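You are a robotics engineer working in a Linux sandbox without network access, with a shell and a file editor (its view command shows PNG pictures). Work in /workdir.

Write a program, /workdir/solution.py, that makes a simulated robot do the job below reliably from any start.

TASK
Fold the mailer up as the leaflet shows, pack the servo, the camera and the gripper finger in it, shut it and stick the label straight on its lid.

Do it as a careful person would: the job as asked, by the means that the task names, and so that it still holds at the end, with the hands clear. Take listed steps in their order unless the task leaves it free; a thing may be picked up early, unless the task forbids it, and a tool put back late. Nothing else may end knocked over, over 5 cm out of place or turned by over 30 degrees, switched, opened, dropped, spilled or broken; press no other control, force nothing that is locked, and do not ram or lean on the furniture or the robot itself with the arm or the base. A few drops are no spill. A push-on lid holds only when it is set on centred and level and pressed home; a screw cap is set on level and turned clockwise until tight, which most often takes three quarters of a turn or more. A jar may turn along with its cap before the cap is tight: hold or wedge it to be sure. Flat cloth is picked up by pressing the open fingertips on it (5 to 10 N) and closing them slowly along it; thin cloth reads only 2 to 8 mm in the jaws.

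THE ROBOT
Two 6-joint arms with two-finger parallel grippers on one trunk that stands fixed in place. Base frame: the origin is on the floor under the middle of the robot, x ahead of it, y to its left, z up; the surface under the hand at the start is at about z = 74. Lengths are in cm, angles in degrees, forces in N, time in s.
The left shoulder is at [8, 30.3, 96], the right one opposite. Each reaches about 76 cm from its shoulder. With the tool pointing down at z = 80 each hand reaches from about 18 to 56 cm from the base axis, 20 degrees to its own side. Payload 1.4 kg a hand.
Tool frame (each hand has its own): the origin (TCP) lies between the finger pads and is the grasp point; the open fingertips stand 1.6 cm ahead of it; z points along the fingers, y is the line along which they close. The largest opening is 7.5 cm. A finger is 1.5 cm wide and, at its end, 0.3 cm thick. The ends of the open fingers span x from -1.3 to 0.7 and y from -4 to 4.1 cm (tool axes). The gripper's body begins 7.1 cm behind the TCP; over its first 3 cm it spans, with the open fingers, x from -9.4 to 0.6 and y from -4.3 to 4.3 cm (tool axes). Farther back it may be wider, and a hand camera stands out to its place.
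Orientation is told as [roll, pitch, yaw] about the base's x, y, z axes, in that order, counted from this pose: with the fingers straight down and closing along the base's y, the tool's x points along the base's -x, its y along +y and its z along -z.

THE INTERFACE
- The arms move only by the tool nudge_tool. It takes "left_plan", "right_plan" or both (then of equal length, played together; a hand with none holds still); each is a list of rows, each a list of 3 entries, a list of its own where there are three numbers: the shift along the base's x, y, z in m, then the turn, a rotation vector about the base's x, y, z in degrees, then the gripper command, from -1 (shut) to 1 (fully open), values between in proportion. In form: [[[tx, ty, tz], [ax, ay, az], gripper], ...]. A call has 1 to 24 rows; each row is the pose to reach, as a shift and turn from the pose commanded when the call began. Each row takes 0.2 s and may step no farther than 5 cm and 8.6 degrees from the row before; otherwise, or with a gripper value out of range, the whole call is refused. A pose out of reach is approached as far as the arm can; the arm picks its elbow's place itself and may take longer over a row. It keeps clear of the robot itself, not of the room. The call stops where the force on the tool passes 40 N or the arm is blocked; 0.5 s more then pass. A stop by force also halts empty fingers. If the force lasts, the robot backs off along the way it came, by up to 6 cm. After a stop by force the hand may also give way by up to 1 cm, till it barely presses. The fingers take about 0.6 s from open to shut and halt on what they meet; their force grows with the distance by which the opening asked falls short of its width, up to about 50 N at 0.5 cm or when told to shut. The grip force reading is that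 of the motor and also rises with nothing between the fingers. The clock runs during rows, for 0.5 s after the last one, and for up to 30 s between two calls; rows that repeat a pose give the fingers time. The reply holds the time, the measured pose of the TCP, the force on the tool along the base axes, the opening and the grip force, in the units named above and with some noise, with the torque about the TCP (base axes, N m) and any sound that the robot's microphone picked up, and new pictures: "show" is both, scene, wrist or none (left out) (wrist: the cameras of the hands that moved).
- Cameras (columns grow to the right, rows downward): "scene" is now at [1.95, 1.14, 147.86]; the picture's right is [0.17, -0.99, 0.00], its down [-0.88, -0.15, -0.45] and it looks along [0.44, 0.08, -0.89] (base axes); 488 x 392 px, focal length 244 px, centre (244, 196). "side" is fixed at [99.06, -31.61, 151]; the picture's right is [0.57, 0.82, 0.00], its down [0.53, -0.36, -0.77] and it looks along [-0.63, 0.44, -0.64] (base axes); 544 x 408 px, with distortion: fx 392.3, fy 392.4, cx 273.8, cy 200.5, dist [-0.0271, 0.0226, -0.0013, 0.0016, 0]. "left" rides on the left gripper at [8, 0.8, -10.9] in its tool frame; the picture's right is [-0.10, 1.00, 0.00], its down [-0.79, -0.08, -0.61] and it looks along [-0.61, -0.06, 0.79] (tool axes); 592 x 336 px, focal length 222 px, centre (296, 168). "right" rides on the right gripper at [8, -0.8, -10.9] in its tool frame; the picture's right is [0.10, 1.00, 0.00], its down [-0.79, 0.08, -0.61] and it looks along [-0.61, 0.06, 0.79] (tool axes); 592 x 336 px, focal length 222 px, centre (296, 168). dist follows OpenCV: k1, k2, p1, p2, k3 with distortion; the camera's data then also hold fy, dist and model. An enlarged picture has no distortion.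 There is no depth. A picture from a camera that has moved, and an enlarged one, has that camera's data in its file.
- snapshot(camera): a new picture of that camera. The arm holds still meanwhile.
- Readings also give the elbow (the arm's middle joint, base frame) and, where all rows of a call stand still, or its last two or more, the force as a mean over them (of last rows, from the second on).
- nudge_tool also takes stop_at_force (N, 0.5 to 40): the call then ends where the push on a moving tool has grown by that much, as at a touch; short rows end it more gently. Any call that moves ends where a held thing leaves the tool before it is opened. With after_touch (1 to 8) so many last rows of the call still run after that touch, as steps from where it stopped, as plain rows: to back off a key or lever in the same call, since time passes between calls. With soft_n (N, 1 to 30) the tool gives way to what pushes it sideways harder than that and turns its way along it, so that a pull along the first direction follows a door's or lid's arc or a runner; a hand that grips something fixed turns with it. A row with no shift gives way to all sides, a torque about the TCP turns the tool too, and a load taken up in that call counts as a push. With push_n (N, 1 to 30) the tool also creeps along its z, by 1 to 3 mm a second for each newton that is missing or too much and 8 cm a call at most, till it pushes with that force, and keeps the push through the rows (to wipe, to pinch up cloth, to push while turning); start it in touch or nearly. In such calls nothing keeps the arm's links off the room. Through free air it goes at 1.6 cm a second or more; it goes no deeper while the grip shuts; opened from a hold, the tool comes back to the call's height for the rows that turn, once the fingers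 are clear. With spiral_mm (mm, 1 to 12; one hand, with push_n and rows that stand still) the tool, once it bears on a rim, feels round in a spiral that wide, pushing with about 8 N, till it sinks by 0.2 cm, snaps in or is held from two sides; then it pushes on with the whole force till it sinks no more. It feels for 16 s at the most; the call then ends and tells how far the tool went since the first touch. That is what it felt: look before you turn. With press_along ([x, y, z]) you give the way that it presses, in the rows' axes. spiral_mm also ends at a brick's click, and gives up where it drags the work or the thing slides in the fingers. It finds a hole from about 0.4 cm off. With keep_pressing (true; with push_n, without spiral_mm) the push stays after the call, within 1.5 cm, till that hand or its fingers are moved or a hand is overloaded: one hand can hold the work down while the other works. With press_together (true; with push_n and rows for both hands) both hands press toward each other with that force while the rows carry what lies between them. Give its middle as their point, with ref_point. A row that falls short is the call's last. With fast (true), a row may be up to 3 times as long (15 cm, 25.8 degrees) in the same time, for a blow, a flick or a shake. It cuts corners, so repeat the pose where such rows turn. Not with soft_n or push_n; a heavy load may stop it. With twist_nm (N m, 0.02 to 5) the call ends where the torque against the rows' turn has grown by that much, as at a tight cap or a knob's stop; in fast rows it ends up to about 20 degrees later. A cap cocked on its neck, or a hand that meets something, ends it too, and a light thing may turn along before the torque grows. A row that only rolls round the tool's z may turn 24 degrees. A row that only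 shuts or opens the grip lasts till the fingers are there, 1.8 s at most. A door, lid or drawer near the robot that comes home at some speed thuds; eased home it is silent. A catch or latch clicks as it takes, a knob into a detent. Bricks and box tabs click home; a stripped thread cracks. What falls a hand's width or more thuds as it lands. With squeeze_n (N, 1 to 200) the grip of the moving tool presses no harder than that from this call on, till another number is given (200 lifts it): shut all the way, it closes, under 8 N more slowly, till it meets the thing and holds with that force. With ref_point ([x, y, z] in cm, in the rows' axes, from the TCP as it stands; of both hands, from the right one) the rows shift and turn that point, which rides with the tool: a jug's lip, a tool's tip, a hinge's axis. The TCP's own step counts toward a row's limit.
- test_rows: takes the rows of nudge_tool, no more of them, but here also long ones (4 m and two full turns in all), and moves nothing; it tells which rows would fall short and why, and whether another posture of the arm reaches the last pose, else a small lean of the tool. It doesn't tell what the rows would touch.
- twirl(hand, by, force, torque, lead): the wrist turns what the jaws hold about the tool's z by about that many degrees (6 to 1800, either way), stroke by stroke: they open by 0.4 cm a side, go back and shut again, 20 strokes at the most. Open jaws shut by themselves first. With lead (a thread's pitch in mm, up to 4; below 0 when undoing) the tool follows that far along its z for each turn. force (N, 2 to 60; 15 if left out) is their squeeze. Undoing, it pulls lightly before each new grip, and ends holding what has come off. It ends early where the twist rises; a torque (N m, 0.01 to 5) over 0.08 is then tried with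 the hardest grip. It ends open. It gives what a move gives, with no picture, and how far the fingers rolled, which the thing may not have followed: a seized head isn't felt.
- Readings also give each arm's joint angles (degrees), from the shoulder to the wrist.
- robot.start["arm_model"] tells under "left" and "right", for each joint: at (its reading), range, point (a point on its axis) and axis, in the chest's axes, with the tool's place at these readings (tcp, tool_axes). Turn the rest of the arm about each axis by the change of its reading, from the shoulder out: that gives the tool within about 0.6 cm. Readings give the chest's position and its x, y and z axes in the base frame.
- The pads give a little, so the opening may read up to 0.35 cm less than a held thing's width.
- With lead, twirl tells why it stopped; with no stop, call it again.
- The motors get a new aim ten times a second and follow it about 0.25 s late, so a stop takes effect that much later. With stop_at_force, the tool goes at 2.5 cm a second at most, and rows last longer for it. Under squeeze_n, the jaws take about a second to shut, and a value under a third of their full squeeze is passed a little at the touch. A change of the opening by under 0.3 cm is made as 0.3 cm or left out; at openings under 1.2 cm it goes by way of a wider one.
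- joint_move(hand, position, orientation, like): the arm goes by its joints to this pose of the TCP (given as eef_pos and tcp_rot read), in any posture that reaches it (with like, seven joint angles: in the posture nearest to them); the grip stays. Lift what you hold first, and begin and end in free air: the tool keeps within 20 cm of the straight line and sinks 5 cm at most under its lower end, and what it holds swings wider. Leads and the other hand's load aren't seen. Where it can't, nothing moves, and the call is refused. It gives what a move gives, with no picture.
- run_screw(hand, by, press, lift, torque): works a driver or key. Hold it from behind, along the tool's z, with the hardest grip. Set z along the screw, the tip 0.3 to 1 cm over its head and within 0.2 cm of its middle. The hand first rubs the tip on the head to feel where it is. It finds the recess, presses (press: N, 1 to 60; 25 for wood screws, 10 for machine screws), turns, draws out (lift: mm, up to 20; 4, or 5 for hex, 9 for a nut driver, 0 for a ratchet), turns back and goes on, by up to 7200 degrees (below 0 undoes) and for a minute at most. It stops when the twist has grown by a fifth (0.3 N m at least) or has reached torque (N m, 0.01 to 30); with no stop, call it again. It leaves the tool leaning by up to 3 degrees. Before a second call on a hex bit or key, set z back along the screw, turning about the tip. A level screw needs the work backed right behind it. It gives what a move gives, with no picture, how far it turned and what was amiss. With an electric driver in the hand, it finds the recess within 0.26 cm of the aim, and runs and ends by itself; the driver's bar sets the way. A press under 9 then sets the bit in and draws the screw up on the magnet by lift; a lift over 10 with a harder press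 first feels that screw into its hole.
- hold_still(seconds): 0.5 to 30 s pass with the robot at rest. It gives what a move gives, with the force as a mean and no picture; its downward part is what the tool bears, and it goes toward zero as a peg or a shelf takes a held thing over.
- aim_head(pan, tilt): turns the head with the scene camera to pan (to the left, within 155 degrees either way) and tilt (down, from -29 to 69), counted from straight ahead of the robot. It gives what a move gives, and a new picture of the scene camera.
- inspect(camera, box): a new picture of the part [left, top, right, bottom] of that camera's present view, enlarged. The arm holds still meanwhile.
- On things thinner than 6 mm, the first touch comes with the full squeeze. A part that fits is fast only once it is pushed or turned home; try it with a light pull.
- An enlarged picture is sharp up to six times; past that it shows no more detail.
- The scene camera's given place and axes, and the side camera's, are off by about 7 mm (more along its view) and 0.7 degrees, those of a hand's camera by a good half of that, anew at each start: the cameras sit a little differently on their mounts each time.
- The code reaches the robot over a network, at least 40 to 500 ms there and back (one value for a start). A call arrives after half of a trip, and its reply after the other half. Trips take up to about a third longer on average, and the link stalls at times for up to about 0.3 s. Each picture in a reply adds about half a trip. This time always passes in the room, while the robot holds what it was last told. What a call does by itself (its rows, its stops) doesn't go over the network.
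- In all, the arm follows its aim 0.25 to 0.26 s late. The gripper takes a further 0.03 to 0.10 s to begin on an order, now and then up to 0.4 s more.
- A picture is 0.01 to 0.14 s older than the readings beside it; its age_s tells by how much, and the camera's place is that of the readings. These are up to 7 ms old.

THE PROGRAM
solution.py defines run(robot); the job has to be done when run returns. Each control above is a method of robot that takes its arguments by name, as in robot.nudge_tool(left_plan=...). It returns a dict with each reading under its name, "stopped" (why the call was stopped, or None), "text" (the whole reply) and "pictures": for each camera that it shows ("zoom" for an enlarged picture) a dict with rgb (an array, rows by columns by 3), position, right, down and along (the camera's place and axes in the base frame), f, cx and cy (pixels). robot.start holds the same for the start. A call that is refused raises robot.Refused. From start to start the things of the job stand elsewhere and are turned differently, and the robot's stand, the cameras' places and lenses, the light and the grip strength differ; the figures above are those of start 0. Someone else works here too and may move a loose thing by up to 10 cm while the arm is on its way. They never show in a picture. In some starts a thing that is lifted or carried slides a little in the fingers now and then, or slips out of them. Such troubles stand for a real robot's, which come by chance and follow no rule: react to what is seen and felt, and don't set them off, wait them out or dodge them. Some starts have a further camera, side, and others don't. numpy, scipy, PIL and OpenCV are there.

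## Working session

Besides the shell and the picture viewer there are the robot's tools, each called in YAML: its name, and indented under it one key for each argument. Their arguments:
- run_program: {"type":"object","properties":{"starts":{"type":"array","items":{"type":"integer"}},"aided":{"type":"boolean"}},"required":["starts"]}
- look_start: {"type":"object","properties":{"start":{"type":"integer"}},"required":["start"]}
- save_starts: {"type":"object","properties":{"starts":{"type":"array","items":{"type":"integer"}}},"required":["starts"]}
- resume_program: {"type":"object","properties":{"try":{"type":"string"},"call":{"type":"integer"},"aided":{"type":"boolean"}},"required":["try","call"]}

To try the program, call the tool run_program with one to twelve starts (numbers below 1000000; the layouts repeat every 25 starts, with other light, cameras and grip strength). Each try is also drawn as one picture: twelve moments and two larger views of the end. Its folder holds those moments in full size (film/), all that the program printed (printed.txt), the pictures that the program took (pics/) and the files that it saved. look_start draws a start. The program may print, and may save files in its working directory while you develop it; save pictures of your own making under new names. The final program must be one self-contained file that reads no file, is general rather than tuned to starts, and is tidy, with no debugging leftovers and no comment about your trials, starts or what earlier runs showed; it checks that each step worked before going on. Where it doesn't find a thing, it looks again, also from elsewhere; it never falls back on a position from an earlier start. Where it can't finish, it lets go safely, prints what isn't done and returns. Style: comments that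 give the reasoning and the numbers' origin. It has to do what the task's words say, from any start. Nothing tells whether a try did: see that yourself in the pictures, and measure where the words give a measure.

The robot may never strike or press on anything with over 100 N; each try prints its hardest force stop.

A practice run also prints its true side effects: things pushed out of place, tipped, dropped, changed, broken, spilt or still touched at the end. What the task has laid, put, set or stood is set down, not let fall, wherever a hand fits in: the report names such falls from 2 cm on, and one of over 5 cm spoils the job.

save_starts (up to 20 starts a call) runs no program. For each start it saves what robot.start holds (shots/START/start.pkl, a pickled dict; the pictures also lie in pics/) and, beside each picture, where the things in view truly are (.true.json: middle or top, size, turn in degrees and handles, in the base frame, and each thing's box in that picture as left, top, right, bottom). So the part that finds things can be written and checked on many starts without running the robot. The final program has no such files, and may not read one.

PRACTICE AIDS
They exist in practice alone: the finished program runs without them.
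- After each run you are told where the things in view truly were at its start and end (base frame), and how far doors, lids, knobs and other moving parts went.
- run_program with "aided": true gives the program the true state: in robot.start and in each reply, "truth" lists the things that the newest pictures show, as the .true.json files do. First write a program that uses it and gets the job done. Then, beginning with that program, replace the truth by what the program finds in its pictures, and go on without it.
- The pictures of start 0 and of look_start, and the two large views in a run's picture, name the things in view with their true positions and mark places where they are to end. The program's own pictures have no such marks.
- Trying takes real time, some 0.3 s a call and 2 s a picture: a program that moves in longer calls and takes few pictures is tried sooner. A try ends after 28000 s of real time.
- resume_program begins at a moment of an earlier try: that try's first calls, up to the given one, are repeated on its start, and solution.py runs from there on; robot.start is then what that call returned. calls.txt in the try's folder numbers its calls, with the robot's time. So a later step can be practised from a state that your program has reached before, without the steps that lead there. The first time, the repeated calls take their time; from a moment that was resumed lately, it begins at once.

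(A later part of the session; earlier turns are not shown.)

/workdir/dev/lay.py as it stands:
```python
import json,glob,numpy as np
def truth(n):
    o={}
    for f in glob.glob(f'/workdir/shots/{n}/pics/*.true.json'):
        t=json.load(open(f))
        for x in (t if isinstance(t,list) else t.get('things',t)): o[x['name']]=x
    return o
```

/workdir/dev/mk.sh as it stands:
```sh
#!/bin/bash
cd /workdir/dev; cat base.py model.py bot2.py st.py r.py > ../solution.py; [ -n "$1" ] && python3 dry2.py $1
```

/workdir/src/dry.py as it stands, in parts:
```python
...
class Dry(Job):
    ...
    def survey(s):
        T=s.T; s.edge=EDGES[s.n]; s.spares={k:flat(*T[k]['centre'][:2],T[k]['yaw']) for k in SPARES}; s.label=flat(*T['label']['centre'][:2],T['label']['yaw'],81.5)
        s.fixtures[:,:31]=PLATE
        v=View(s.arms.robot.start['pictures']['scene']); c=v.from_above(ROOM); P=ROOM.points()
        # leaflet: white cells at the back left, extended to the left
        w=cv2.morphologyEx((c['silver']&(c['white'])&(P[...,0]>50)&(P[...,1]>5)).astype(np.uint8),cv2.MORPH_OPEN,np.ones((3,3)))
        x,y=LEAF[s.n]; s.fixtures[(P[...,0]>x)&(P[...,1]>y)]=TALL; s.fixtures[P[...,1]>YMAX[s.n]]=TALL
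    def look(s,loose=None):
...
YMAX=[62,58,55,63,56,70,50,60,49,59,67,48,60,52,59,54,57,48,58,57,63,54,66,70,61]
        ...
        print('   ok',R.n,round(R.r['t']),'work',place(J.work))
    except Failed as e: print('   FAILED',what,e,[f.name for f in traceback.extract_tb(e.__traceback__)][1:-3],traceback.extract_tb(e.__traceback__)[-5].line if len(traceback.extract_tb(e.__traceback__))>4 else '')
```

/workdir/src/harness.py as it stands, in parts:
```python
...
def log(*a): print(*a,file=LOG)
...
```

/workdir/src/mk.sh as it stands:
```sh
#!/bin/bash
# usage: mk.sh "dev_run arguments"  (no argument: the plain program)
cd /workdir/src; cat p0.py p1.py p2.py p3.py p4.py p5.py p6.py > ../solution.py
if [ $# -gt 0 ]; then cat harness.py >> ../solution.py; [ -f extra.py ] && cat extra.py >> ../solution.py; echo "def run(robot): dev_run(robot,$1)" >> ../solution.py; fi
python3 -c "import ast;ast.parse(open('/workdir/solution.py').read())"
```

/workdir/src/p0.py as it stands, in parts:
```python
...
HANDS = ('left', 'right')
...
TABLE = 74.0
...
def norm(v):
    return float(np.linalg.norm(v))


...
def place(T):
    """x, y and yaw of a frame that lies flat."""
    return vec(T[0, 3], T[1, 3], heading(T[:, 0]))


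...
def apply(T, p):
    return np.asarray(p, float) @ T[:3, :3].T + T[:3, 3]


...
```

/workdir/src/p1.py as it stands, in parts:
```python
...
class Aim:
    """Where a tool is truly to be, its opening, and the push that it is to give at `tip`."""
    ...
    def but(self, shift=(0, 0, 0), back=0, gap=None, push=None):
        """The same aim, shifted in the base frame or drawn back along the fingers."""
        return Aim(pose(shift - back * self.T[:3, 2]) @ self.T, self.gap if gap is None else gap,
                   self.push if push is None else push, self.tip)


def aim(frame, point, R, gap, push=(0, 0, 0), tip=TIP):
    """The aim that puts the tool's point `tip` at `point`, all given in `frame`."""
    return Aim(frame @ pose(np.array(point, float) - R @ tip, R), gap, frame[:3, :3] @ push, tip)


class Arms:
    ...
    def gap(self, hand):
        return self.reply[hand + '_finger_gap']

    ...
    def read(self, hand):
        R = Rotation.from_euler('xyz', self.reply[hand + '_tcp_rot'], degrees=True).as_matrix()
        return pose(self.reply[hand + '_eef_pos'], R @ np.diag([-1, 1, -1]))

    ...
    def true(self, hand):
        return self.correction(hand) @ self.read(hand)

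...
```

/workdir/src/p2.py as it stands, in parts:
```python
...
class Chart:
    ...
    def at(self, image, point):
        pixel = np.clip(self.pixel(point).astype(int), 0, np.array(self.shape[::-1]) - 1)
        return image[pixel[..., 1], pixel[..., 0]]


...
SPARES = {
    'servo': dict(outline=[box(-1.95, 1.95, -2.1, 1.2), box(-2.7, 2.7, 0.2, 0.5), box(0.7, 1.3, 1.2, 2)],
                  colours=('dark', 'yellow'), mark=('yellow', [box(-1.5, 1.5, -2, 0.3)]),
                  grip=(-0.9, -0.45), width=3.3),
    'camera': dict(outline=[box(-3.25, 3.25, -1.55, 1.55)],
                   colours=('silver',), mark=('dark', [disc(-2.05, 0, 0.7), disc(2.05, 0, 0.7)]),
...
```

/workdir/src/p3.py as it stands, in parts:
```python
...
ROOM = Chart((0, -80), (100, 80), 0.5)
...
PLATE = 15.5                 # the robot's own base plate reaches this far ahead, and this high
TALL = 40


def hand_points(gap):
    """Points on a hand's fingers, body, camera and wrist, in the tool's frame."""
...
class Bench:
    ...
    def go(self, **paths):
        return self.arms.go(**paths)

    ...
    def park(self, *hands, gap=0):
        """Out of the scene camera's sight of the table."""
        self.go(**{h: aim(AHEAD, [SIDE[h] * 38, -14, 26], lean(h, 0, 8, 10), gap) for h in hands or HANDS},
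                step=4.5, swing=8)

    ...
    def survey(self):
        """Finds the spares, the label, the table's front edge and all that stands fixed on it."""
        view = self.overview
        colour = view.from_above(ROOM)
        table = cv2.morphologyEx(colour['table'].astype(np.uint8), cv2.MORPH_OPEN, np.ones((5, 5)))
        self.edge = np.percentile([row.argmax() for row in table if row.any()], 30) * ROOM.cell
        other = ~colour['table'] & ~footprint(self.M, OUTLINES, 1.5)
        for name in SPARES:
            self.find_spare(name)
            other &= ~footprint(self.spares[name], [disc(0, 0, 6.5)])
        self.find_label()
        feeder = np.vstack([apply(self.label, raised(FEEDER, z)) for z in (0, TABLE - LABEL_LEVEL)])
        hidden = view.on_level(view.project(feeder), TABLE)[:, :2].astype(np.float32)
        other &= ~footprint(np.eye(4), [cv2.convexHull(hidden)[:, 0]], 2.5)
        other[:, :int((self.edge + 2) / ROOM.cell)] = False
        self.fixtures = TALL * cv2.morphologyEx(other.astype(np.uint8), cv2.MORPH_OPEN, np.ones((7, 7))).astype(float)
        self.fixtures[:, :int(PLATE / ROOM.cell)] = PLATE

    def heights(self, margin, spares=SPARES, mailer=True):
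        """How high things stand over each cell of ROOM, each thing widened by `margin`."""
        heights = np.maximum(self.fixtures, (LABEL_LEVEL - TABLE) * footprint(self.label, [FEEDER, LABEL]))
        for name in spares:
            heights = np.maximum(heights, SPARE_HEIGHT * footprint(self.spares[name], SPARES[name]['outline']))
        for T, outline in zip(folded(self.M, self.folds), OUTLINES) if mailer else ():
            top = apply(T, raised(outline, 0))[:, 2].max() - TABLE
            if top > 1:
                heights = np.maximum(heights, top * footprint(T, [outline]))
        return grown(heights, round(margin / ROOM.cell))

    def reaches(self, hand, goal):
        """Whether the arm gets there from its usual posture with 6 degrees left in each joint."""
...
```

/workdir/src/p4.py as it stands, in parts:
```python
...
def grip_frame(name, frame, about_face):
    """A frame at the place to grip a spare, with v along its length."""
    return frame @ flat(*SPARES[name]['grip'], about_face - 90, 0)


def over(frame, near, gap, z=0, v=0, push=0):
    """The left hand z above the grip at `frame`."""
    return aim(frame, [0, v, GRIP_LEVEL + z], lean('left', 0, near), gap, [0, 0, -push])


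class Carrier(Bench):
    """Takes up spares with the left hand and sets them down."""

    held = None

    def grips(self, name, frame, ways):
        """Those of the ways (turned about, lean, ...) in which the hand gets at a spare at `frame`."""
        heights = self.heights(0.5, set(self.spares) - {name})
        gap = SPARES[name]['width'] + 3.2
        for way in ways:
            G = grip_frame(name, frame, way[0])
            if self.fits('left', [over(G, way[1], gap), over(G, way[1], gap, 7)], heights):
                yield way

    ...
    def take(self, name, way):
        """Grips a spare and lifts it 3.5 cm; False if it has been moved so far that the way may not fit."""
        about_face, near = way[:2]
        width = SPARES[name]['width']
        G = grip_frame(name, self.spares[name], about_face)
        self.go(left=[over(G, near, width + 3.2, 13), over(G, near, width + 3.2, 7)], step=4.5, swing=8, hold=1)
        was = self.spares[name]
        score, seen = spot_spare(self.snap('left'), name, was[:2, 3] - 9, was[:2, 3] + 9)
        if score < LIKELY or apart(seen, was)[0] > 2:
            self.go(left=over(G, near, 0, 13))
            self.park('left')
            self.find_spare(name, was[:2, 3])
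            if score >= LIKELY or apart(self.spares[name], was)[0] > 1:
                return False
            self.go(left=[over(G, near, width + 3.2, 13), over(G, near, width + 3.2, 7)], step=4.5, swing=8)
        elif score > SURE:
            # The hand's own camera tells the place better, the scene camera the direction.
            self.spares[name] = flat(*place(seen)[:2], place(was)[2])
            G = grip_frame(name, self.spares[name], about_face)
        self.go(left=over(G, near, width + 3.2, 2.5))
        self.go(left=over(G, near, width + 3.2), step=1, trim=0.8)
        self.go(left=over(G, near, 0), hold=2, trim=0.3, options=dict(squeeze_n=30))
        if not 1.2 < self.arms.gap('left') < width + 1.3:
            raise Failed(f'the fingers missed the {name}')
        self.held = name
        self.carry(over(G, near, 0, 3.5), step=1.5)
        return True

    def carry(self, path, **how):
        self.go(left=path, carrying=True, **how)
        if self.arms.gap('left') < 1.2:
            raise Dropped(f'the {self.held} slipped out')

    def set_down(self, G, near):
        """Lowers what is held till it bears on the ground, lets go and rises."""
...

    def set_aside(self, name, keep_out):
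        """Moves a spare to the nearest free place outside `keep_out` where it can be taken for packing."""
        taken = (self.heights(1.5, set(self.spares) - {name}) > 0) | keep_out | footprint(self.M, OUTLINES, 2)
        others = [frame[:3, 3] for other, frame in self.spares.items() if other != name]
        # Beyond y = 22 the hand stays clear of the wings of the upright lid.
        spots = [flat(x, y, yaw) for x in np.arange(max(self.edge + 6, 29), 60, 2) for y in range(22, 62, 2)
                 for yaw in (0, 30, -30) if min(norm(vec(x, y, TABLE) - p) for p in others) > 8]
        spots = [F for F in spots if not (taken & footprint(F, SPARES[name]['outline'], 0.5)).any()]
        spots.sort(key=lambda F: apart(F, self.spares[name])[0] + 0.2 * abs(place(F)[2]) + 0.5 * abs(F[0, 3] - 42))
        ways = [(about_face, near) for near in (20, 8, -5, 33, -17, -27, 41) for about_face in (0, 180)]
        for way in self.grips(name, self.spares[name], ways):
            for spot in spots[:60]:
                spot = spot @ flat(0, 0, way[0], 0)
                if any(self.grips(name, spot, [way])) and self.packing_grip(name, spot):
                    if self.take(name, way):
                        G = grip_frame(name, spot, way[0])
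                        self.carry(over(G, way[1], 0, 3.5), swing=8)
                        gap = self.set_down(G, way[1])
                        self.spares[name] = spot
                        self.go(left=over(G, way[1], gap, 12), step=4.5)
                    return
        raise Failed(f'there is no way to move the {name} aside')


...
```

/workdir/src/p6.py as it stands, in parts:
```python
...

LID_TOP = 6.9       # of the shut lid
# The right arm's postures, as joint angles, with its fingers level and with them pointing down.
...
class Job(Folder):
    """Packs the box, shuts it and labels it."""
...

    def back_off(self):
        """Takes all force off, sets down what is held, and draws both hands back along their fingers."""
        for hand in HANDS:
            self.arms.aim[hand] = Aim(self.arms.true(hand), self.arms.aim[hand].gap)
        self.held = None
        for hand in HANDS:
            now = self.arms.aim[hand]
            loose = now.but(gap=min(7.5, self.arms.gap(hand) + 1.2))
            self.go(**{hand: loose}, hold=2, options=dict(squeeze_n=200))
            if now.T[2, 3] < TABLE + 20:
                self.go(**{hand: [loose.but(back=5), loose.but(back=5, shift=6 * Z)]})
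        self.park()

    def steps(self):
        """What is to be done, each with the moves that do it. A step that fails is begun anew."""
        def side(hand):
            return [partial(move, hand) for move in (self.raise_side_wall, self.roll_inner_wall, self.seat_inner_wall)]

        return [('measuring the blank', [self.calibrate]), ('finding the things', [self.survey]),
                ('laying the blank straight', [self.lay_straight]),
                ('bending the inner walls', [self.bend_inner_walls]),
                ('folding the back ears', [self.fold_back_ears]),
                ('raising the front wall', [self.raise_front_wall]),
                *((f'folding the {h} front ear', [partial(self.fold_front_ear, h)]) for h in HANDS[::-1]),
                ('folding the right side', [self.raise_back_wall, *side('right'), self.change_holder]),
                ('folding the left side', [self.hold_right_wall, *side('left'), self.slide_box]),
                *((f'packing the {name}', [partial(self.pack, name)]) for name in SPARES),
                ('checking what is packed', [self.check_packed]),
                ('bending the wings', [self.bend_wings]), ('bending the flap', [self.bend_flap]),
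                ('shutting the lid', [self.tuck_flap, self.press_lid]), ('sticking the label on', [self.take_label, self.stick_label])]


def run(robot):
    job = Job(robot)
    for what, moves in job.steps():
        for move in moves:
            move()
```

```bash
cd /workdir/src; cat > /tmp/dbg.py <<'E'
import sys
sys.argv=['dry.py',sys.argv[1],'-q','-u','11']
src=open('/workdir/src/dry.py').read()
src=src.replace("    except Failed as e: print(","""    except Failed as e:
        name='servo'; print({k:place(v) for k,v in J.spares.items()},J.edge)
        H=J.heights(0.5,set(J.spares)-{name}); gap=SPARES[name]['width']+3.2
        for way in [(a,n) for n in (22,8,-5,33,-17,-27,41) for a in (0,180)]:
            G=grip_frame(name,J.spares[name],way[0]); g=over(G,way[1],gap); P=apply(g.T,hand_points(gap)); u=ROOM.at(H,P); bad=P[:,2]-TABLE<np.where(u>0,u+0.3,-0.3)
            print(way,'reach',J.reaches('left',g),J.reaches('left',over(G,way[1],gap,7)),'hit',set(u[bad]),P[bad][:1].round(1))
        print(""")
exec(src)
E
python3 /tmp/dbg.py "[18,19,21]" | cut -c1-220 | sed 's/np.float64//g'
```

```text
#### layout 18
   take camera (180, 20)
   aside camera [  36.4   23.  -147. ] -> [ 37.  30. 180.]
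   stroke [  43.8   -4.4 -100. ] -> [ 38.5  -4.  -90. ]
{'servo': array([55.2, 24. , 94. ]), 'camera': array([ 37.,  30., 180.]), 'gripper finger': array([ 46.1,  30.4, -74. ])} 19.5
(0, 22) reach True False hit {40.0} [[59.2 23.9 74.7]]
(180, 22) reach True True hit {40.0} [[59.3 22.8 74.7]]
(0, 8) reach True True hit {40.0} [[59.2 24.  74.5]]
(180, 8) reach True True hit {40.0} [[59.3 22.8 74.5]]
(0, -5) reach True True hit {40.0} [[59.2 24.  74.4]]
(180, -5) reach True True hit {40.0} [[59.3 22.8 74.4]]
(0, 33) reach False False hit {40.0} [[59.2 23.9 74.8]]
(180, 33) reach True True hit {40.0} [[59.3 22.9 74.8]]
(0, -17) reach True True hit {40.0} [[59.2 24.  74.3]]
(180, -17) reach False False hit {40.0} [[59.3 22.8 74.3]]
(0, -27) reach True True hit {40.0} [[59.2 23.9 74.2]]
(180, -27) reach False False hit {40.0} [[59.3 22.8 74.2]]
(0, 41) reach False False hit {40.0} [[59.2 23.8 74.8]]
(180, 41) reach True True hit {40.0} [[59.3 22.9 74.8]]
   FAILED packing the servo there is no way to move the servo aside [] 
#### layout 19
   take gripper finger (180, 33)
   aside gripper finger [  47.3   25.9 -160. ] -> [ 49.  26. 180.]
   stroke [  36.    -4.1 -108. ] -> [ 38.5  -4.  -90. ]
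{'servo': array([  52.2,   34.7, -130. ]), 'camera': array([  34.4,   29. , -117. ]), 'gripper finger': array([ 49.,  26., 180.])} 19
(0, 22) reach False False hit {40.0} [[57.8 34.9 79.8]]
(180, 22) reach True True hit {40.0} [[57.6 35.  81. ]]
(0, 8) reach False False hit {40.0} [[59.7 39.9 85.6]]
(180, 8) reach True True hit {40.0} [[57.9 35.7 79. ]]
(0, -5) reach False False hit {40.0} [[58.  37.8 87.1]]
(180, -5) reach True False hit {40.0} [[57.8 35.7 77.2]]
(0, 33) reach False False hit {40.0} [[57.9 35.3 78.3]]
(180, 33) reach True True hit {40.0} [[58.7 36.  84.4]]
(0, -17) reach False False hit {40.0} [[58.7 38.7 89. ]]
(180, -17) reach False False hit {40.0} [[58.1 36.1 76.4]]
(0, -27) reach False False hit {1.8} [[49.  24.5 75.7]]
(180, -27) reach False False hit {40.0} [[58.3 36.3 75.7]]
(0, 41) reach False False hit {40.0} [[57.7 35.3 77. ]]
(180, 41) reach True True hit {40.0} [[57.8 34.9 84.9]]
   FAILED packing the servo there is no way to move the servo aside [] 
#### layout 21
   take camera (0, 20)
   aside camera [44.2 28.8 86. ] -> [43. 30.  0.]
   take gripper finger (0, 20)
   aside gripper finger [34.3 21.2 70. ] -> [37. 36.  0.]
   stroke [ 53.3  -4.4 141. ] -> [  41.5   -7.9 -151.9]
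   stroke [  41.5   -7.9 -151.9] -> [ 38.5  -4.  -90. ]
{'servo': array([ 58.1,  19. , 118. ]), 'camera': array([43., 30.,  0.]), 'gripper finger': array([37., 36.,  0.])} 21
(0, 22) reach False False hit {40.0} [[61.8 20.6 74.7]]
(180, 22) reach True True hit {40.0} [[62.3 19.6 74.7]]
(0, 8) reach False False hit {40.0} [[61.8 20.6 74.5]]
(180, 8) reach False False hit {40.0} [[62.3 19.6 74.5]]
(0, -5) reach False False hit {40.0} [[61.8 20.6 74.4]]
(180, -5) reach False False hit {40.0} [[62.3 19.6 74.4]]
(0, 33) reach False False hit {40.0} [[61.8 20.5 74.8]]
(180, 33) reach True True hit {40.0} [[62.3 19.6 74.8]]
(0, -17) reach False False hit {40.0} [[61.8 20.6 74.3]]
(180, -17) reach False False hit {40.0} [[62.3 19.6 74.3]]
(0, -27) reach False False hit {40.0} [[61.8 20.6 74.2]]
(180, -27) reach False False hit {40.0} [[62.3 19.6 74.2]]
(0, 41) reach False False hit {40.0} [[61.8 20.5 74.8]]
(180, 41) reach True True hit {40.0} [[62.3 19.7 74.8]]
   FAILED packing the servo there is no way to move the servo aside [] 
```

```bash
cd /workdir/src; python3 - <<'E'
import json,glob
for n in range(25):
    got=None
    for f in glob.glob(f'/workdir/shots/{n}/**/*.true.json',recursive=True):
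        d=json.load(open(f)); d=d if isinstance(d,list) else d.get('things',d)
        for t in d:
            if 'leaflet' in t['name']: got={k:v for k,v in t.items() if k!='box'}
    if got and n<25: print(n,list(got.values())[1:])
E
cat ../dev/lay.py | head -20
```

```text
23 [[66.3, 44.8, 87.3], [42.0, 19.3, 26.5], -89.0, 0, [74.0, 100.5]]
import json,glob,numpy as np
def truth(n):
    o={}
    for f in glob.glob(f'/workdir/shots/{n}/pics/*.true.json'):
        t=json.load(open(f))
        for x in (t if isinstance(t,list) else t.get('things',t)): o[x['name']]=x
    return o
```

```bash
cd /workdir/src; python3 - <<'E'
s=open('p3.py').read()
old=s[s.index("        other[:, :int((self.edge + 2)"):s.index("    def heights(")]
new='''        self.raise_fixtures(cv2.morphologyEx(other.astype(np.uint8), cv2.MORPH_OPEN, np.ones((7, 7))))

    def raise_fixtures(self, solid):
        """Takes all that is not table to rise from its near edge as the leaflet does, by 1.35 in 1."""
        for i in range(1, ROOM.shape[1]):
            self.fixtures[:, i] = solid[:, i] * (self.fixtures[:, i - 1] + 1.35 * ROOM.cell)
        self.fixtures[:, :int((self.edge + 2) / ROOM.cell)] = 0
        self.fixtures[:, :int(PLATE / ROOM.cell)] = PLATE

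'''
s=s.replace(old,new).replace("TALL = 40\n","")
s=s.replace('''    def heights(self, margin, spares=SPARES, mailer=True):
        """How high things stand over each cell of ROOM, each thing widened by `margin`."""
        heights = np.maximum(self.fixtures, ''','''    def heights(self, margin, spares=SPARES, mailer=True, slack=0):
        """How high things stand over each cell of ROOM: each widened by `margin`, the fixtures lowered by `slack`."""
        heights = np.maximum(self.fixtures - slack, ''')
open('p3.py','w').write(s)
s=open('p4.py').read()
s=s.replace("def grips(self, name, frame, ways):","def grips(self, name, frame, ways, slack=0):").replace("heights = self.heights(0.5, set(self.spares) - {name})","heights = self.heights(0.5, set(self.spares) - {name}, slack=slack)")
s=s.replace("        for way in self.grips(name, self.spares[name], ways):\n","        # Where a spare lies hard by the leaflet, the fingers may brush that.\n        for way in itertools.chain(*(self.grips(name, self.spares[name], ways, slack) for slack in (0, 2, 4))):\n")
open('p4.py','w').write(s)
s=open('dry.py').read()
s=s.replace("s.fixtures[(P[...,0]>x)&(P[...,1]>y)]=TALL; s.fixtures[P[...,1]>YMAX[s.n]]=TALL","s.fixtures*=0; s.raise_fixtures((P[...,0]>x)&(P[...,1]>y)|(P[...,1]>YMAX[s.n]))")
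open('dry.py','w').write(s)
E
grep -n TALL p*.py; time python3 dry.py "[18,19,21]" -q -u 13 2>&1 | cut -c1-200
```

```text
#### layout 18
   take camera (180, 20)
   aside camera [  36.4   23.  -147. ] -> [ 37.  30. 180.]
   stroke [  43.8   -4.4 -100. ] -> [ 38.5  -4.  -90. ]
   take servo (180, 20)
   aside servo [55.2 24.  94. ] -> [ 53.  36. 180.]
   take servo (180, 22, -1.2)
   take camera (180, 22, -1.2)
   take gripper finger (0, 20, -1.6)
   ok 188 312 work [ 38.5  -4.  -90. ]
#### layout 19
   take gripper finger (180, 20)
   aside gripper finger [  47.3   25.9 -160. ] -> [ 49.  26. 180.]
   stroke [  36.    -4.1 -108. ] -> [ 38.5  -4.  -90. ]
   take servo (180, 22, -1.2)
   take camera (180, 22, -1.2)
   take gripper finger (180, 37, 1.7)
   ok 176 295 work [ 38.5  -4.  -90. ]
#### layout 21
   take camera (0, 20)
   aside camera [44.2 28.8 86. ] -> [43. 30.  0.]
   take gripper finger (0, 20)
   aside gripper finger [34.3 21.2 70. ] -> [37. 36.  0.]
   stroke [ 53.3  -4.4 141. ] -> [  41.5   -7.9 -151.9]
   stroke [  41.5   -7.9 -151.9] -> [ 38.5  -4.  -90. ]
   take servo (180, 20)
   aside servo [ 58.1  19.  118. ] -> [ 55.  24. 180.]
   take servo (180, 22, -1.2)
   take camera (0, 22, -1.2)
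   take gripper finger (0, 20, -1.6)
   ok 203 338 work [ 38.5  -4.  -90. ]
real	0m21.424s
user	0m21.349s
sys	0m0.154s
```

```bash
cd /workdir/src; python3 - <<'E'
s=open('p6.py').read()
i=s.index("    def back_off(self):"); j=s.index("    def steps(self):")
s=s[:i]+'''    def back_off(self):
        """Takes all force off, puts back a spare that is held, and draws both hands back along their fingers."""
        for hand in HANDS:
            self.arms.aim[hand] = Aim(self.arms.true(hand), self.arms.aim[hand].gap)
        with suppress(Failed):
            self.put_back()
        for hand in HANDS:
            now = self.arms.aim[hand]
            loose = now.but(gap=min(7.5, self.arms.gap(hand) + 1.2))
            with suppress(Failed):
                self.go(**{hand: loose}, hold=2, options=dict(squeeze_n=200))
        for hand in HANDS:
            now = self.arms.aim[hand]
            for way in (now.but(back=5), now.but(back=5, shift=6 * Z)) if now.T[2, 3] < TABLE + 20 else ():
                with suppress(Failed):
                    self.go(**{hand: way})
        with suppress(Failed):
            self.park()

'''+s[j:]
i=s.index("def run(robot):")
s=s[:i]+'''def run(robot):
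    job = Job(robot)
    steps = job.steps()
    for done, (what, moves) in enumerate(steps):
        for _ in range(TRIES):
            try:
                for move in moves:
                    move()
                break
            except (Failed, robot.Refused) as trouble:
                print(f'Trouble in {what}: {trouble}.')
                with suppress(robot.Refused):
                    job.back_off()
        else:
            print('Not done: ' + ', '.join(what for what, _ in steps[done:]) + '.')
            return
    print('The mailer is folded, packed, shut and labelled.')
'''
s=s.replace("LID_TOP = 6.9 ","TRIES = 3           # for each step\nLID_TOP = 6.9 ")
open('p6.py','w').write(s)
s=open('p4.py').read()
s=s.replace("    held = None\n\n    def grips","    held = None    # the spare in the left hand: its name, where it was gripped and the hand's lean\n\n    def grips")
s=s.replace("        self.held = name\n","        self.held = name, G, near\n").replace("f'the {self.held} slipped out'","f'the {self.held[0]} slipped out'")
s=s.replace('''    def set_aside(self''','''    def put_back(self):
        """Returns a spare that is still in the hand to where it was taken."""
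        if self.held and self.arms.gap('left') > 1.2:
            _, G, near = self.held
            now = self.arms.aim['left']
            level = max(3.5, 8.3 * (norm(now.T[:2, 3] - self.M[:2, 3]) < 15))
            self.carry([now.but(max(0, TABLE + 2 + level - now.T[2, 3]) * Z), over(G, near, 0, level)])
            self.set_down(G, near)
        self.held = None

    def set_aside(self''')
open('p4.py','w').write(s)
E
./mk.sh "tries=2"
```

```text
(no output)
```

run_program:
  starts: [0,4,16]
  aided: true

```text
start 0: the program ran to its end; ended at 610 s after 345 calls; force stops 2, the hardest at 44 N; side effects: none; picture: runs/080_start0/film.png
truly, at the start (base frame, cm): mailer middle [29.7, 6.8, 74.1], turned -85.0 degrees; servo middle [48.8, 37.9, 74.9], turned -69.0 degrees; mailer inside top [30.1, 6.8, 74.3], turned -85.0 degrees; camera middle [38.9, 36.8, 74.9], turned -149.0 degrees; gripper finger middle [41.4, 46.7, 74.9], turned -156.0 degrees; label middle [41.7, -27.7, 81.5], turned -99.0 degrees; mailer front wall middle [20.2, 5.9, 74.1], turned to 0.0 degrees (shut 90.0, open 0.0); mailer left inner wall middle [27.8, 27.4, 74.1], turned to 0.0 degrees (shut 90.0, open 0.0); mailer right outer wall middle [30.8, -6.4, 74.1], turned to 0.0 degrees (shut 90.0, open 0.0); mailer right front ear middle [21.4, -6.3, 74.1], turned to 0.0 degrees (shut 90.0, open 0.0); mailer left wall top middle [28.1, 23.7, 74.1], turned to 0.0 degrees (shut 90.0, open 0.0); mailer back wall middle [39.2, 7.6, 74.1], turned to -0.0 degrees (shut 90.0, open 0.0); mailer right wall top middle [31.2, -10.1, 74.1], turned to 0.0 degrees (shut 90.0, open 0.0); mailer right back ear middle [40.1, -4.6, 74.1], turned to 0.0 degrees (shut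 90.0, open 0.0); mailer left outer wall middle [28.5, 20.0, 74.1], turned to 0.0 degrees (shut 90.0, open 0.0); mailer left back ear middle [38.0, 19.8, 74.1], turned to 0.0 degrees (shut 90.0, open 0.0)
truly, at the end (base frame, cm): mailer middle [44.1, 0.4, 74.1], turned -85.0 degrees; servo middle [43.5, 5.5, 75.2], turned 3.0 degrees; mailer inside top [44.5, 0.4, 74.3], turned -85.0 degrees; camera middle [42.8, -0.3, 75.2], turned -175.0 degrees; gripper finger middle [42.9, -4.5, 75.2], turned 179.0 degrees; label middle [44.1, -1.7, 81.0], turned -84.0 degrees; label feeder middle [45.9, -28.4, 77.7], turned -99.0 degrees; mailer left wall top middle [43.2, 9.8, 81.0], turned to 86.1 degrees (shut 90.0, open 0.0); mailer left front ear middle [39.8, 9.5, 77.5], turned to 89.5 degrees (shut 90.0, open 0.0); mailer right wall top middle [45.0, -9.1, 81.0], turned to 87.6 degrees (shut 90.0, open 0.0); mailer right front ear middle [41.6, -9.4, 77.5], turned to 89.5 degrees (shut 90.0, open 0.0); mailer left outer wall middle [43.2, 10.2, 77.6], turned to 89.6 degrees (shut 90.0, open 0.0); mailer left inner wall middle [43.2, 9.5, 77.6], turned to 94.0 degrees (shut 90.0, open 0.0); mailer left lid wing middle [43.4, 9.1, 78.2], turned to 88.4 degrees (shut 90.0, open 0.0); mailer right outer wall middle [45.1, -9.4, 77.6], turned to 89.6 degrees (shut 90.0, open 0.0); mailer right lid wing middle [45.0, -8.3, 78.2], turned to 89.1 degrees (shut 90.0, open 0.0)
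truly, parts that move: mailer front wall turns from 90 (shut) to 0 (open) degrees: 0 at the start, 0 to 140.6 on the way, 89.3 at the end; mailer left inner wall turns from 90 (shut) to 0 (open) degrees: 0 at the start, -0.1 to 137 on the way, 94 at the end; mailer right outer wall turns from 90 (shut) to 0 (open) degrees: 0 at the start, -0.1 to 90.4 on the way, 89.6 at the end; mailer right front ear turns from 90 (shut) to 0 (open) degrees: 0 at the start, -11.3 to 172 on the way, 89.5 at the end; mailer left wall top turns from 90 (shut) to 0 (open) degrees: 0 at the start, -0.6 to 91.1 on the way, 86.1 at the end; mailer back wall turns from 90 (shut) to 0 (open) degrees: -0 at the start, -0 to 91.1 on the way, 91.1 at the end; mailer right wall top turns from 90 (shut) to 0 (open) degrees: 0 at the start, -0.9 to 90.6 on the way, 87.6 at the end; mailer right back ear turns from 90 (shut) to 0 (open) degrees: 0 at the start, 0 to 172 on the way, 89.6 at the end

start 4: the program ran to its end; ended at 596 s after 350 calls; force stops 2, the hardest at 42 N; side effects: none; picture: runs/080_start4/film.png
truly, at the start (base frame, cm): mailer middle [40.9, -19.2, 74.1], turned -27.0 degrees; servo middle [41.3, 38.5, 74.9], turned -83.0 degrees; mailer inside top [41.1, -18.8, 74.3], turned -27.0 degrees; camera middle [48.1, 17.0, 74.9], turned 27.0 degrees; gripper finger middle [38.4, 17.7, 74.9], turned -131.0 degrees; label middle [53.2, -42.4, 81.5], turned -105.0 degrees; mailer front wall middle [36.6, -27.7, 74.1], turned to 0.0 degrees (shut 90.0, open 0.0); mailer left outer wall middle [29.1, -13.2, 74.1], turned to 0.0 degrees (shut 90.0, open 0.0); mailer back wall middle [45.3, -10.6, 74.1], turned to -0.0 degrees (shut 90.0, open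 0.0); mailer left front ear middle [25.8, -22.0, 74.1], turned to -0.0 degrees (shut 90.0, open 0.0); mailer left lid wing middle [39.5, 2.9, 74.1], turned to 0.0 degrees (shut 90.0, open 0.0); mailer left wall top middle [25.8, -11.5, 74.1], turned to 0.0 degrees (shut 90.0, open 0.0); mailer left back ear middle [34.3, -5.2, 74.1], turned to 0.0 degrees (shut 90.0, open 0.0); mailer right outer wall middle [52.8, -25.1, 74.1], turned to 0.0 degrees (shut 90.0, open 0.0); mailer left inner wall middle [22.5, -9.8, 74.1], turned to 0.0 degrees (shut 90.0, open 0.0); mailer right front ear middle [47.6, -33.1, 74.1], turned to -0.0 degrees (shut 90.0, open 0.0)
truly, at the end (base frame, cm): mailer middle [42.6, -3.3, 74.1], turned -89.0 degrees; servo middle [40.4, 1.0, 75.2], turned -177.0 degrees; mailer inside top [43.0, -3.3, 74.3], turned -89.0 degrees; camera middle [40.2, -3.7, 75.2], turned 2.0 degrees; gripper finger middle [41.1, -7.9, 75.2], turned 178.0 degrees; label middle [53.2, -42.4, 81.5], turned -105.0 degrees; mailer right wall top middle [42.9, -12.8, 81.0], turned to 84.1 degrees (shut 90.0, open 0.0); mailer left wall top middle [42.4, 6.2, 81.0], turned to 88.5 degrees (shut 90.0, open 0.0); mailer right lid wing middle [42.6, -12.0, 79.0], turned to 89.0 degrees (shut 90.0, open 0.0); mailer right front ear middle [39.4, -12.9, 77.4], turned to 89.5 degrees (shut 90.0, open 0.0); mailer right outer wall middle [42.9, -13.1, 77.6], turned to 89.6 degrees (shut 90.0, open 0.0); mailer right inner wall middle [42.8, -12.4, 77.7], turned to 95.3 degrees (shut 90.0, open 0.0); mailer left front ear middle [39.0, 6.1, 77.4], turned to 89.5 degrees (shut 90.0, open 0.0); mailer left lid wing middle [42.2, 5.4, 79.0], turned to 89.0 degrees (shut 90.0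, open 0.0); mailer left outer wall middle [42.4, 6.6, 77.6], turned to 89.6 degrees (shut 90.0, open 0.0); mailer right back ear middle [46.2, -12.7, 77.4], turned to 89.6 degrees (shut 90.0, open 0.0)
truly, parts that move: mailer front wall turns from 90 (shut) to 0 (open) degrees: 0 at the start, 0 to 143 on the way, 89.6 at the end; mailer left outer wall turns from 90 (shut) to 0 (open) degrees: 0 at the start, -0.2 to 90.4 on the way, 89.6 at the end; mailer back wall turns from 90 (shut) to 0 (open) degrees: -0 at the start, -0 to 91.1 on the way, 90.9 at the end; mailer left front ear turns from 90 (shut) to 0 (open) degrees: -0 at the start, -17.1 to 172 on the way, 89.5 at the end; mailer left lid wing turns from 90 (shut) to 0 (open) degrees: 0 at the start, 0 to 94.1 on the way, 89 at the end; mailer left wall top turns from 90 (shut) to 0 (open) degrees: 0 at the start, -0.4 to 91.6 on the way, 88.5 at the end; mailer left back ear turns from 90 (shut) to 0 (open) degrees: 0 at the start, -0.1 to 172 on the way, 89.6 at the end; mailer right outer wall turns from 90 (shut) to 0 (open) degrees: 0 at the start, -0.1 to 91.2 on the way, 89.6 at the end
STOP Failed('the lid is not shut')

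start 16: the program ran to its end; ended at 115 s after 67 calls; force stops 0; side effects: none; picture: runs/080_start16/film.png
truly, at the start (base frame, cm): mailer middle [47.6, -10.9, 74.1], turned -113.0 degrees; servo middle [41.4, 41.0, 74.9], turned 12.0 degrees; mailer inside top [48.0, -11.1, 74.3], turned -113.0 degrees; camera middle [39.4, 15.8, 74.9], turned 131.0 degrees; gripper finger middle [53.7, 34.1, 74.9], turned -50.0 degrees; label middle [56.3, -36.9, 81.5], turned -120.0 degrees; mailer right front ear middle [34.2, -18.6, 74.1], turned to -0.0 degrees (shut 90.0, open 0.0); mailer front wall middle [38.8, -7.3, 74.1], turned to 0.0 degrees (shut 90.0, open 0.0); mailer right outer wall middle [42.5, -23.1, 74.1], turned to 0.0 degrees (shut 90.0, open 0.0); mailer left front ear middle [43.6, 4.0, 74.1], turned to -0.0 degrees (shut 90.0, open 0.0); mailer right wall top middle [41.1, -26.6, 74.1], turned to 0.0 degrees (shut 90.0, open 0.0); mailer right inner wall middle [39.7, -30.0, 74.1], turned to 0.0 degrees (shut 90.0, open 0.0); mailer right back ear middle [51.6, -25.8, 74.1], turned to 0.0 degrees (shut 90.0, open 0.0); mailer left wall top middle [54.1, 4.8, 74.1], turned to 0.0 degrees (shut 90.0, open 0.0); mailer left inner wall middle [55.6, 8.2, 74.1], turned to 0.0 degrees (shut 90.0, open 0.0); mailer left outer wall middle [52.7, 1.3, 74.1], turned to 0.0 degrees (shut 90.0, open 0.0)
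truly, at the end (base frame, cm): mailer middle [45.3, 0.9, 74.2], turned -92.0 degrees; servo middle [41.4, 41.0, 74.9], turned 12.0 degrees; mailer inside top [45.7, 0.9, 74.3], turned -92.0 degrees; camera middle [38.5, 27.9, 74.9], turned 179.0 degrees; gripper finger middle [53.7, 34.1, 74.9], turned -50.0 degrees; label middle [53.2, -32.6, 74.2], turned -120.0 degrees; mailer left inner wall middle [45.9, 21.4, 75.3], turned to 15.8 degrees (shut 90.0, open 0.0); mailer right inner wall middle [44.8, -16.9, 79.4], turned to 59.6 degrees (shut 90.0, open 0.0); mailer left wall top middle [45.8, 17.9, 74.2], turned to 3.3 degrees (shut 90.0, open 0.0); mailer right wall top middle [44.8, -15.8, 76.1], turned to 1.3 degrees (shut 90.0, open 0.0); mailer left outer wall middle [45.7, 14.2, 74.2], turned to 0.0 degrees (shut 90.0, open 0.0); mailer right outer wall middle [44.9, -12.2, 75.1], turned to 15.4 degrees (shut 90.0, open 0.0); mailer left front ear middle [36.2, 13.4, 74.2], turned to 0.2 degrees (shut 90.0, open 0.0); mailer left back ear middle [55.1, 12.9, 74.2], turned to 0.3 degrees (shut 90.0, open 0.0); mailer right back ear middle [54.4, -11.6, 74.2], turned to 1.2 degrees (shut 90.0, open 0.0); mailer right front ear middle [35.5, -11.0, 74.2], turned to 1.1 degrees (shut 90.0, open 0.0)
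truly, parts that move: mailer right front ear turns from 90 (shut) to 0 (open) degrees: -0 at the start, -0 to 1.1 on the way, 1.1 at the end; mailer front wall turns from 90 (shut) to 0 (open) degrees: 0 at the start, 0 to 0.2 on the way, 0.2 at the end; mailer right outer wall turns from 90 (shut) to 0 (open) degrees: 0 at the start, -0.1 to 38.8 on the way, 15.4 at the end; mailer left front ear turns from 90 (shut) to 0 (open) degrees: -0 at the start, -0 to 0.3 on the way, 0.2 at the end; mailer right wall top turns from 90 (shut) to 0 (open) degrees: 0 at the start, -0.2 to 11 on the way, 1.3 at the end; mailer right inner wall turns from 90 (shut) to 0 (open) degrees: 0 at the start, 0 to 119.6 on the way, 59.6 at the end; mailer right back ear turns from 90 (shut) to 0 (open) degrees: 0 at the start, 0 to 1.2 on the way, 1.2 at the end; mailer left wall top turns from 90 (shut) to 0 (open) degrees: 0 at the start, -2.4 to 16.5 on the way, 3.3 at the end
STOP Failed('the left inner stands at only 19 degrees')
```

```bash
cd /workdir/runs; for d in $(ls -d * | tail -3); do echo $d; grep -E "^=== (0,0|end)|FAILED|STATE|Error" $d/log.txt | cut -c1-200; grep "^===" $d/log.txt | tail -1; done
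```

```text
080_start0
=== 0,0 measuring the blank call 0 t 0 15:34:50
FAILED Dropped('the camera slipped out')
FAILED Failed('the lid is not shut')
=== end call 345 t 610 15:54:38
STATE Li=94 Lt=86 Lo=90 Lfe=90 Lbe=90 Ri=92 Rt=88 Lw=88 Rfe=90 Ro=90 Rbe=90 Rw=89 B=91 lid=91 flap=88 F=89
=== end call 345 t 610 15:54:38
080_start16
=== 0,0 measuring the blank call 0 t 0 15:34:48
FAILED Failed('the left inner stands at only 7 degrees')
FAILED Failed('the left inner stands at only 19 degrees')
STATE Ri=60 Rt=1 Rfe=1 Ro=15 Rbe=1 F=0 Lfe=0 Li=16 Lt=3 Lo=0 B=0 Rw=1 Lbe=0
=== 3,0 bending the inner walls call 54 t 90 15:37:32
080_start4
=== 0,0 measuring the blank call 0 t 0 15:34:50
FAILED Stopped('a move ended early: stopped in row 12 (left hand): the arm was blocked (hand on something outside); the commanded pose is now the measured one')
FAILED Stopped('a move ended early: stopped in row 3 (left hand): the force on the tool passed its limit at 40 N (the readings are from after the stop); the commanded pose is now the measured one')
FAILED Failed('the lid is not shut')
FAILED Failed('the lid is not shut')
STATE F=90 Lfe=90 Rfe=90 Lo=90 Lt=88 Li=91 Ro=90 Rt=84 Lbe=90 Lw=89 B=91 flap=96 Ri=95 Rbe=90 lid=83 Rw=89
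=== 16,1 shutting the lid call 343 t 582 15:54:14
```

```bash
cd /workdir/runs; cat > ../src/ctx.sh <<'E'
#!/bin/bash
# ctx.sh run pattern before after [width]
grep -E -B${3:-8} -A${4:-3} "$2" /workdir/runs/$1/log.txt | sed -E 's/ _go //; s/\(the readings are.*//; s/; the commanded.*//; s/a move ended early: //' | cut -c1-${5:-190}
E
chmod +x ../src/ctx.sh; ../src/ctx.sh 080_start16 "=== 3,0" 14 14 210; echo; ../src/ctx.sh 080_start0 "FAILED" 7 2; grep -n "force on the tool" 080_start0/log.txt | cut -c1-250
```

```text
21 l[-21.5,-17.8,0.7] e[-0.1,0.3,0.3] F[-1,0,5] g3.39  
22 l[-21.5,-18.1,3.9] e[0,-0.1,-0.1] F[0,1,-1] g3.35  CAM(39.2,15.8,4.1,131,t1) 
23 l[-32.1,-23.8,3.8] e[0.1,-0.3,-0.1] F[0,1,0] g3.35  CAM(38.1,27.9,4.2,179,t1) 
24 l[-32.1,-23.9,1.8] e[0,-0.4,-0.1] F[0,0,1] g3.35  CAM(38.2,27.9,2.1,179,t1) 
25 l[-32.1,-23.6,0.7] e[0,-0.1,0.2] F[1,-1,4] g3.35  CAM(38.5,27.9,0.9,179,t1) 
26 l[-32.1,-23.3,0.8] e[0.1,0.2,0.3] F[1,-2,1] g4.45  
27 l[-32.1,-23.5,3.6] e[0.1,0,0.1] F[0,0,-1] g4.45  
28 l[-32.2,-23.4,12.6] e[0,0.1,0.2] F[0,0,-1] g4.45  
29 l[-12.7,2.4,3.3] e[0.2,-0.1,0.1] F[-1,-1,1] g00 r[12.8,6.5,3.3] e[0,0,0.1] F[1,-1,0] g00  
30 LOOK [  47.3  -10.7 -112.6] err [-0.3  0.2  0.4] n 182  
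31 l[-12.7,1.7,1.3] e[0.1,-0.7,1.1] F[-1,-6,11] g00 r[13.2,5.9,0.5] e[0.4,-0.6,0.2] F[1,-2,7] g00  
32 l[-20.7,-7.0,1.2] e[0.4,1.1,0.9] F[1,3,5] g00 r[0.7,5.7,0.6] e[-0.3,0.2,0.4] F[2,-1,4] g00  MAI(47.3,-3.2,0.1,-97) 
33 l[-12.6,2.4,11.3] e[0.2,0,0] F[0,-1,-1] g00 r[13.0,6.6,11.2] e[0.2,0,-0.1] F[1,-2,-2] g00  
34 LOOK [ 47.   -2.9 -97.4] err [-0.3  0.2 -0.4] n 214 moved 
=== 3,0 bending the inner walls call 34 t 56 15:36:29
35 l[-25.3,-0.1,2.8] e[0.1,-0.1,-0.2] F[-1,2,0] g1.99 r[25.6,-0.1,2.8] e[0.2,-0.1,-0.2] F[0,-1,1] g1.99  
36 LOOK [ 47.   -2.9 -97.4] err [-0.3  0.2 -0.4] n 251  {'Li': 0, 'Ri': 0}
37 l[-25.4,-0.1,1.2] e[0,-0.1,0] F[0,0,0] g1.99 r[25.6,-0.1,1.1] e[0.2,-0.1,-0.1] F[-1,0,1] g1.99  
38 l[-25.4,-0.1,0.9] e[0,-0.1,0.9] F[0,2,8] g1.99 r[25.6,-0.1,0.2] e[0.2,-0.1,0.2] F[0,-2,5] g1.99  
39 l[-24.1,0,1.0] e[-0.5,0,1.0] F[-12,-3,6] g2.11 r[22.3,0.2,0.3] e[-1.3,0.2,0.3] F[10,-1,4] g2.11  MAI(47.6,-2.1,0.2,-98) 
40 l[-23.5,0,1.9] e[-0.3,0,-0.5] F[-12,-2,0] g2.11 r[22.5,0,2.6] e[-0.6,0,0.1] F[11,-1,1] g2.11  MAI(47.4,-2.7,0.1,-98) Ri=10 Rt=9 Lo=3 
41 l[-23.0,0.2,2.3] e[0.2,0.2,-0.2] F[-10,2,0] g2.11 r[22.9,0.1,3.0] e[-0.2,0.1,0.5] F[11,-2,4] g2.11  MAI(46.2,-1.3,0.1,-91) Li=5 Lt=5 Lo=-0 
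42 l[-21.8,0.1,4.8] e[-0.6,0.1,-0.4] F[-10,0,4] g2.11 r[20.8,0.2,5.7] e[-0.4,0.2,0.5] F[9,-1,8] g2.07  Ri=45 Li=21 Lt=14 
43 l[-25.3,-0.1,3.9] e[0.1,-0.1,-0.1] F[0,-1,1] g1.99 r[25.3,-0.1,3.9] e[-0.1,-0.1,-0.1] F[0,0,0] g1.99  Ri=19 Rt=-0 Li=6 Lt=-0 
44 l[-18.2,-0.2,4.7] e[0,-0.2,0.3] F[-2,0,1] g2.03 r[17.7,0.2,5.2] e[-0.5,0.2,0.8] F[1,-1,2] g2.03  MAI(46.4,-5.8,0.1,-90) Ri=120 Rt=11 Ro=8 Li=15 Lt=8 Lo=6 
45 l[-25.0,-0.2,4.8] e[0,-0.2,-0.2] F[0,0,0] g1.99 r[24.9,-0.2,4.8] e[-0.1,-0.2,-0.2] F[0,0,0] g1.99  MAI(46.5,-5.2,0.2,-91) Ri=60 Rt=1 Ro=0 Li=6 Lt=0 Lo=0 
46 l[-24.9,0,9.9] e[0.1,0,-0.1] F[0,0,-1] g1.99 r[25.0,-0.1,9.9] e[0,-0.1,-0.1] F[0,0,-1] g1.99  
47 LOOK [ 46.2  -5.  -91.4] err [-0.3  0.2 -0.4] n 256 moved {'Li': 7, 'Ri': 62}
FAILED Failed('the left inner stands at only 7 degrees')
48 l[-27.9,-1.4,10.3] e[0,0.1,0.2] F[1,0,0] g3.20  
49 r[20,-0.4,10.2] e[0,0,0.2] F[-1,-2,0] g3.20  
50 l[-28.5,-1.5,15.1] e[0.1,0,0] F[1,0,0] g3.20  
51 l[-28.6,-1.4,21.2] e[0,0,0.1] F[0,-1,0] g3.20  
52 r[20.7,-0.4,15.0] e[-0.1,-0.1,0] F[-1,-1,0] g3.20  
53 r[20.7,-0.4,21.0] e[-0.1,-0.1,0] F[0,-3,0] g3.20  
54 l[-42.4,-22.4,26.0] e[0.1,-0.1,0] F[0,1,1] g00 r[33.6,-20.5,26.1] e[0,-0.1,0.1] F[-1,1,1] g00  
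=== 3,0 bending the inner walls call 54 t 90 15:37:32
55 l[-25.5,-0.2,2.8] e[-0.1,-0.2,-0.2] F[0,1,1] g1.99 r[25.5,0,2.8] e[0.1,0,-0.2] F[0,-1,1] g1.99  
56 LOOK [ 46.2  -5.  -91.4] err [-0.3  0.2 -0.4] n 252  {'Li': 7, 'Ri': 62}
57 l[-25.4,0,1.2] e[0,0,0] F[-1,1,0] g1.99 r[25.5,0.3,1.4] e[0.1,0.3,0.2] F[0,0,1] g1.99  
58 l[-25.4,0,0.8] e[0,0,0.8] F[0,1,9] g1.99 r[25.5,0,0.3] e[0.1,0,0.3] F[1,0,5] g1.99  LAB(53.5,-35.1,4.4,-131,t63) Li=3 Lt=-2 
59 l[-21.5,0.6,1.0] e[2.1,0.6,1.0] F[-9,-1,5] g2.07 r[21.1,0.1,0.3] e[-2.5,0.1,0.3] F[7,2,4] g1.95  MAI(46.7,-6.9,0.1,-92) LAB(54.0,-33.1,2.6,-120,t40) Ri=88 Rt=5 
60 l[-21.2,0.4,2.5] e[2.0,0.4,0] F[-7,1,0] g2.07 r[20.8,-0.3,2.2] e[-2.3,-0.3,-0.2] F[6,-1,-1] g1.95  LAB(53.2,-32.6,0.2,-120,t2) Ri=74 Ro=16 Li=10 Lt=3 
61 l[-20.9,0.1,2.6] e[2.2,0.1,0.1] F[-7,2,0] g2.07 r[21.0,-0.1,2.6] e[-2.1,-0.1,0.1] F[9,1,1] g1.91  MAI(45.8,-3.4,0.1,-90) Ro=19 
62 l[-18.9,0.1,4.8] e[2.4,0.1,-0.4] F[-5,0,2] g2.03 r[19.5,-0.2,4.5] e[-1.8,-0.2,-0.7] F[7,0,3] g1.95  MAI(45.8,-2.9,0.1,-90) Ri=68 Ro=36 Li=36 Lt=16 
63 l[-25.0,-0.1,3.8] e[0.4,-0.1,-0.2] F[0,1,0] g2.03 r[25.2,-0.3,3.6] e[-0.2,-0.3,-0.4] F[1,-2,1] g1.99  MAI(45.4,1.3,0.2,-91) Ri=60 Rt=1 Ro=14 Li=22 Lt=7 Lo=5 
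64 l[-19.0,0.1,4.8] e[-0.8,0.1,0.4] F[-6,-1,3] g2.03 r[19.4,0.1,4.8] e[1.2,0.1,0.4] F[7,0,2] g1.95  MAI(45.8,-2.9,0.1,-90) Ri=66 Ro=39 Li=38 Lt=14 Lo=-0 
65 l[-25.1,-0.4,4.8] e[-0.1,-0.4,-0.2] F[0,-1,-1] g2.03 r[25.0,-0.2,4.8] e[0,-0.2,-0.2] F[0,0,-1] g1.99  MAI(45.2,1.4,0.5,-92,t2) Ri=60 Ro=16 Li=22 Lt=7 Lo=5 
66 l[-25.0,0,10] e[0,0,0] F[0,0,0] g1.99 r[25.1,-0.1,10] e[0.1,-0.1,0] F[0,0,-1] g1.99  MAI(45.3,0.9,0.2,-92) Li=16 Lt=3 Lo=0 
67 LOOK [ 45.    1.1 -91.7] err [-0.3  0.2  0.3] n 223 moved {'Li': 19, 'Ri': 74}
FAILED Failed('the left inner stands at only 19 degrees')

=== 2,0 laying the blank straight call 16 t 22 15:35:48
17 l[-29.1,11.6,7.4] e[0,-0.2,-0.1] F[0,1,1] g6.34  
18 SPOT camera 3.55 [39.1 36.8 30. ] err [  0.2   0.  179. ]
19 l[-29.2,11.7,2.9] e[0,-0.1,-0.1] F[-1,0,2] g6.34  CAM(39.0,33.5,0.9,-145) 
20 l[-29.1,11.7,0.4] e[0.1,-0.1,0] F[0,0,1] g6.34  CAM(39.1,28.3,0.9,-134) 
21 l[-29.2,11.7,0.3] e[-0.1,-0.1,-0.1] F[1,-1,1] g3.52  
22 l[-29.2,11.8,4.0] e[-0.1,0,0.1] F[0,-1,-1] g00  
FAILED Dropped('the camera slipped out')
23 l[-29.3,11.9,4.1] e[0,0.1,0.1] F[-1,0,0] g1.22  
24 r[43.6,-8.6,25.4] e[-0.1,0,0] F[1,0,0] g1.22  
--
294 l[0.9,7.2,4.3] e[-0.1,-0.1,-0.2] F[0,1,1] g00 r[0.8,-3.7,10.1] e[-0.2,-0.2,-0.1] F[1,0,1] g00  
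295 r[0.8,-4.3,8.1] e[-0.2,-0.5,0.9] F[2,-2,22] g00  lid=83 flap=96 
296 l[-5.0,8.4,10] e[0,0.1,0] F[1,3,0] g00 r[0.7,-4.0,13.0] e[-0.3,-0.2,-0.1] F[1,-1,0] g00  
297 l[-19.0,-4.0,17.1] e[0,0,0.1] F[0,2,0] g1.98  
298 r[20.8,-4.1,18.9] e[-0.2,-0.1,-0.1] F[0,2,0] g7.49  
299 LOOK [ 43.1   2.5 -80.4] err [ 0.  -0.1 -0.4] n 180  
   LID 90 90 True
FAILED Failed('the lid is not shut')
301 l[-19.0,-4.2,17.1] e[0,-0.2,0] F[0,1,1] g3.20  
302 r[20.7,-4.3,18.8] e[-0.1,-0.2,0] F[0,0,-1] g7.49  
194:184 _go  l[-9.4,4.1,2.9] e[0,0,0] F[-1,-2,5] g0.93  Li=89 Lt=91 heard: click, click stopped in row 12 (left hand): the force on the tool passed its limit at 44 N (the readings are from after the
195:185 _go  l[-9.2,4.4,2.9] e[0,0,0] F[1,0,1] g1.54  stopped in row 11 (left hand): the force on the tool passed its limit at 42 N (the readings are from after the
```

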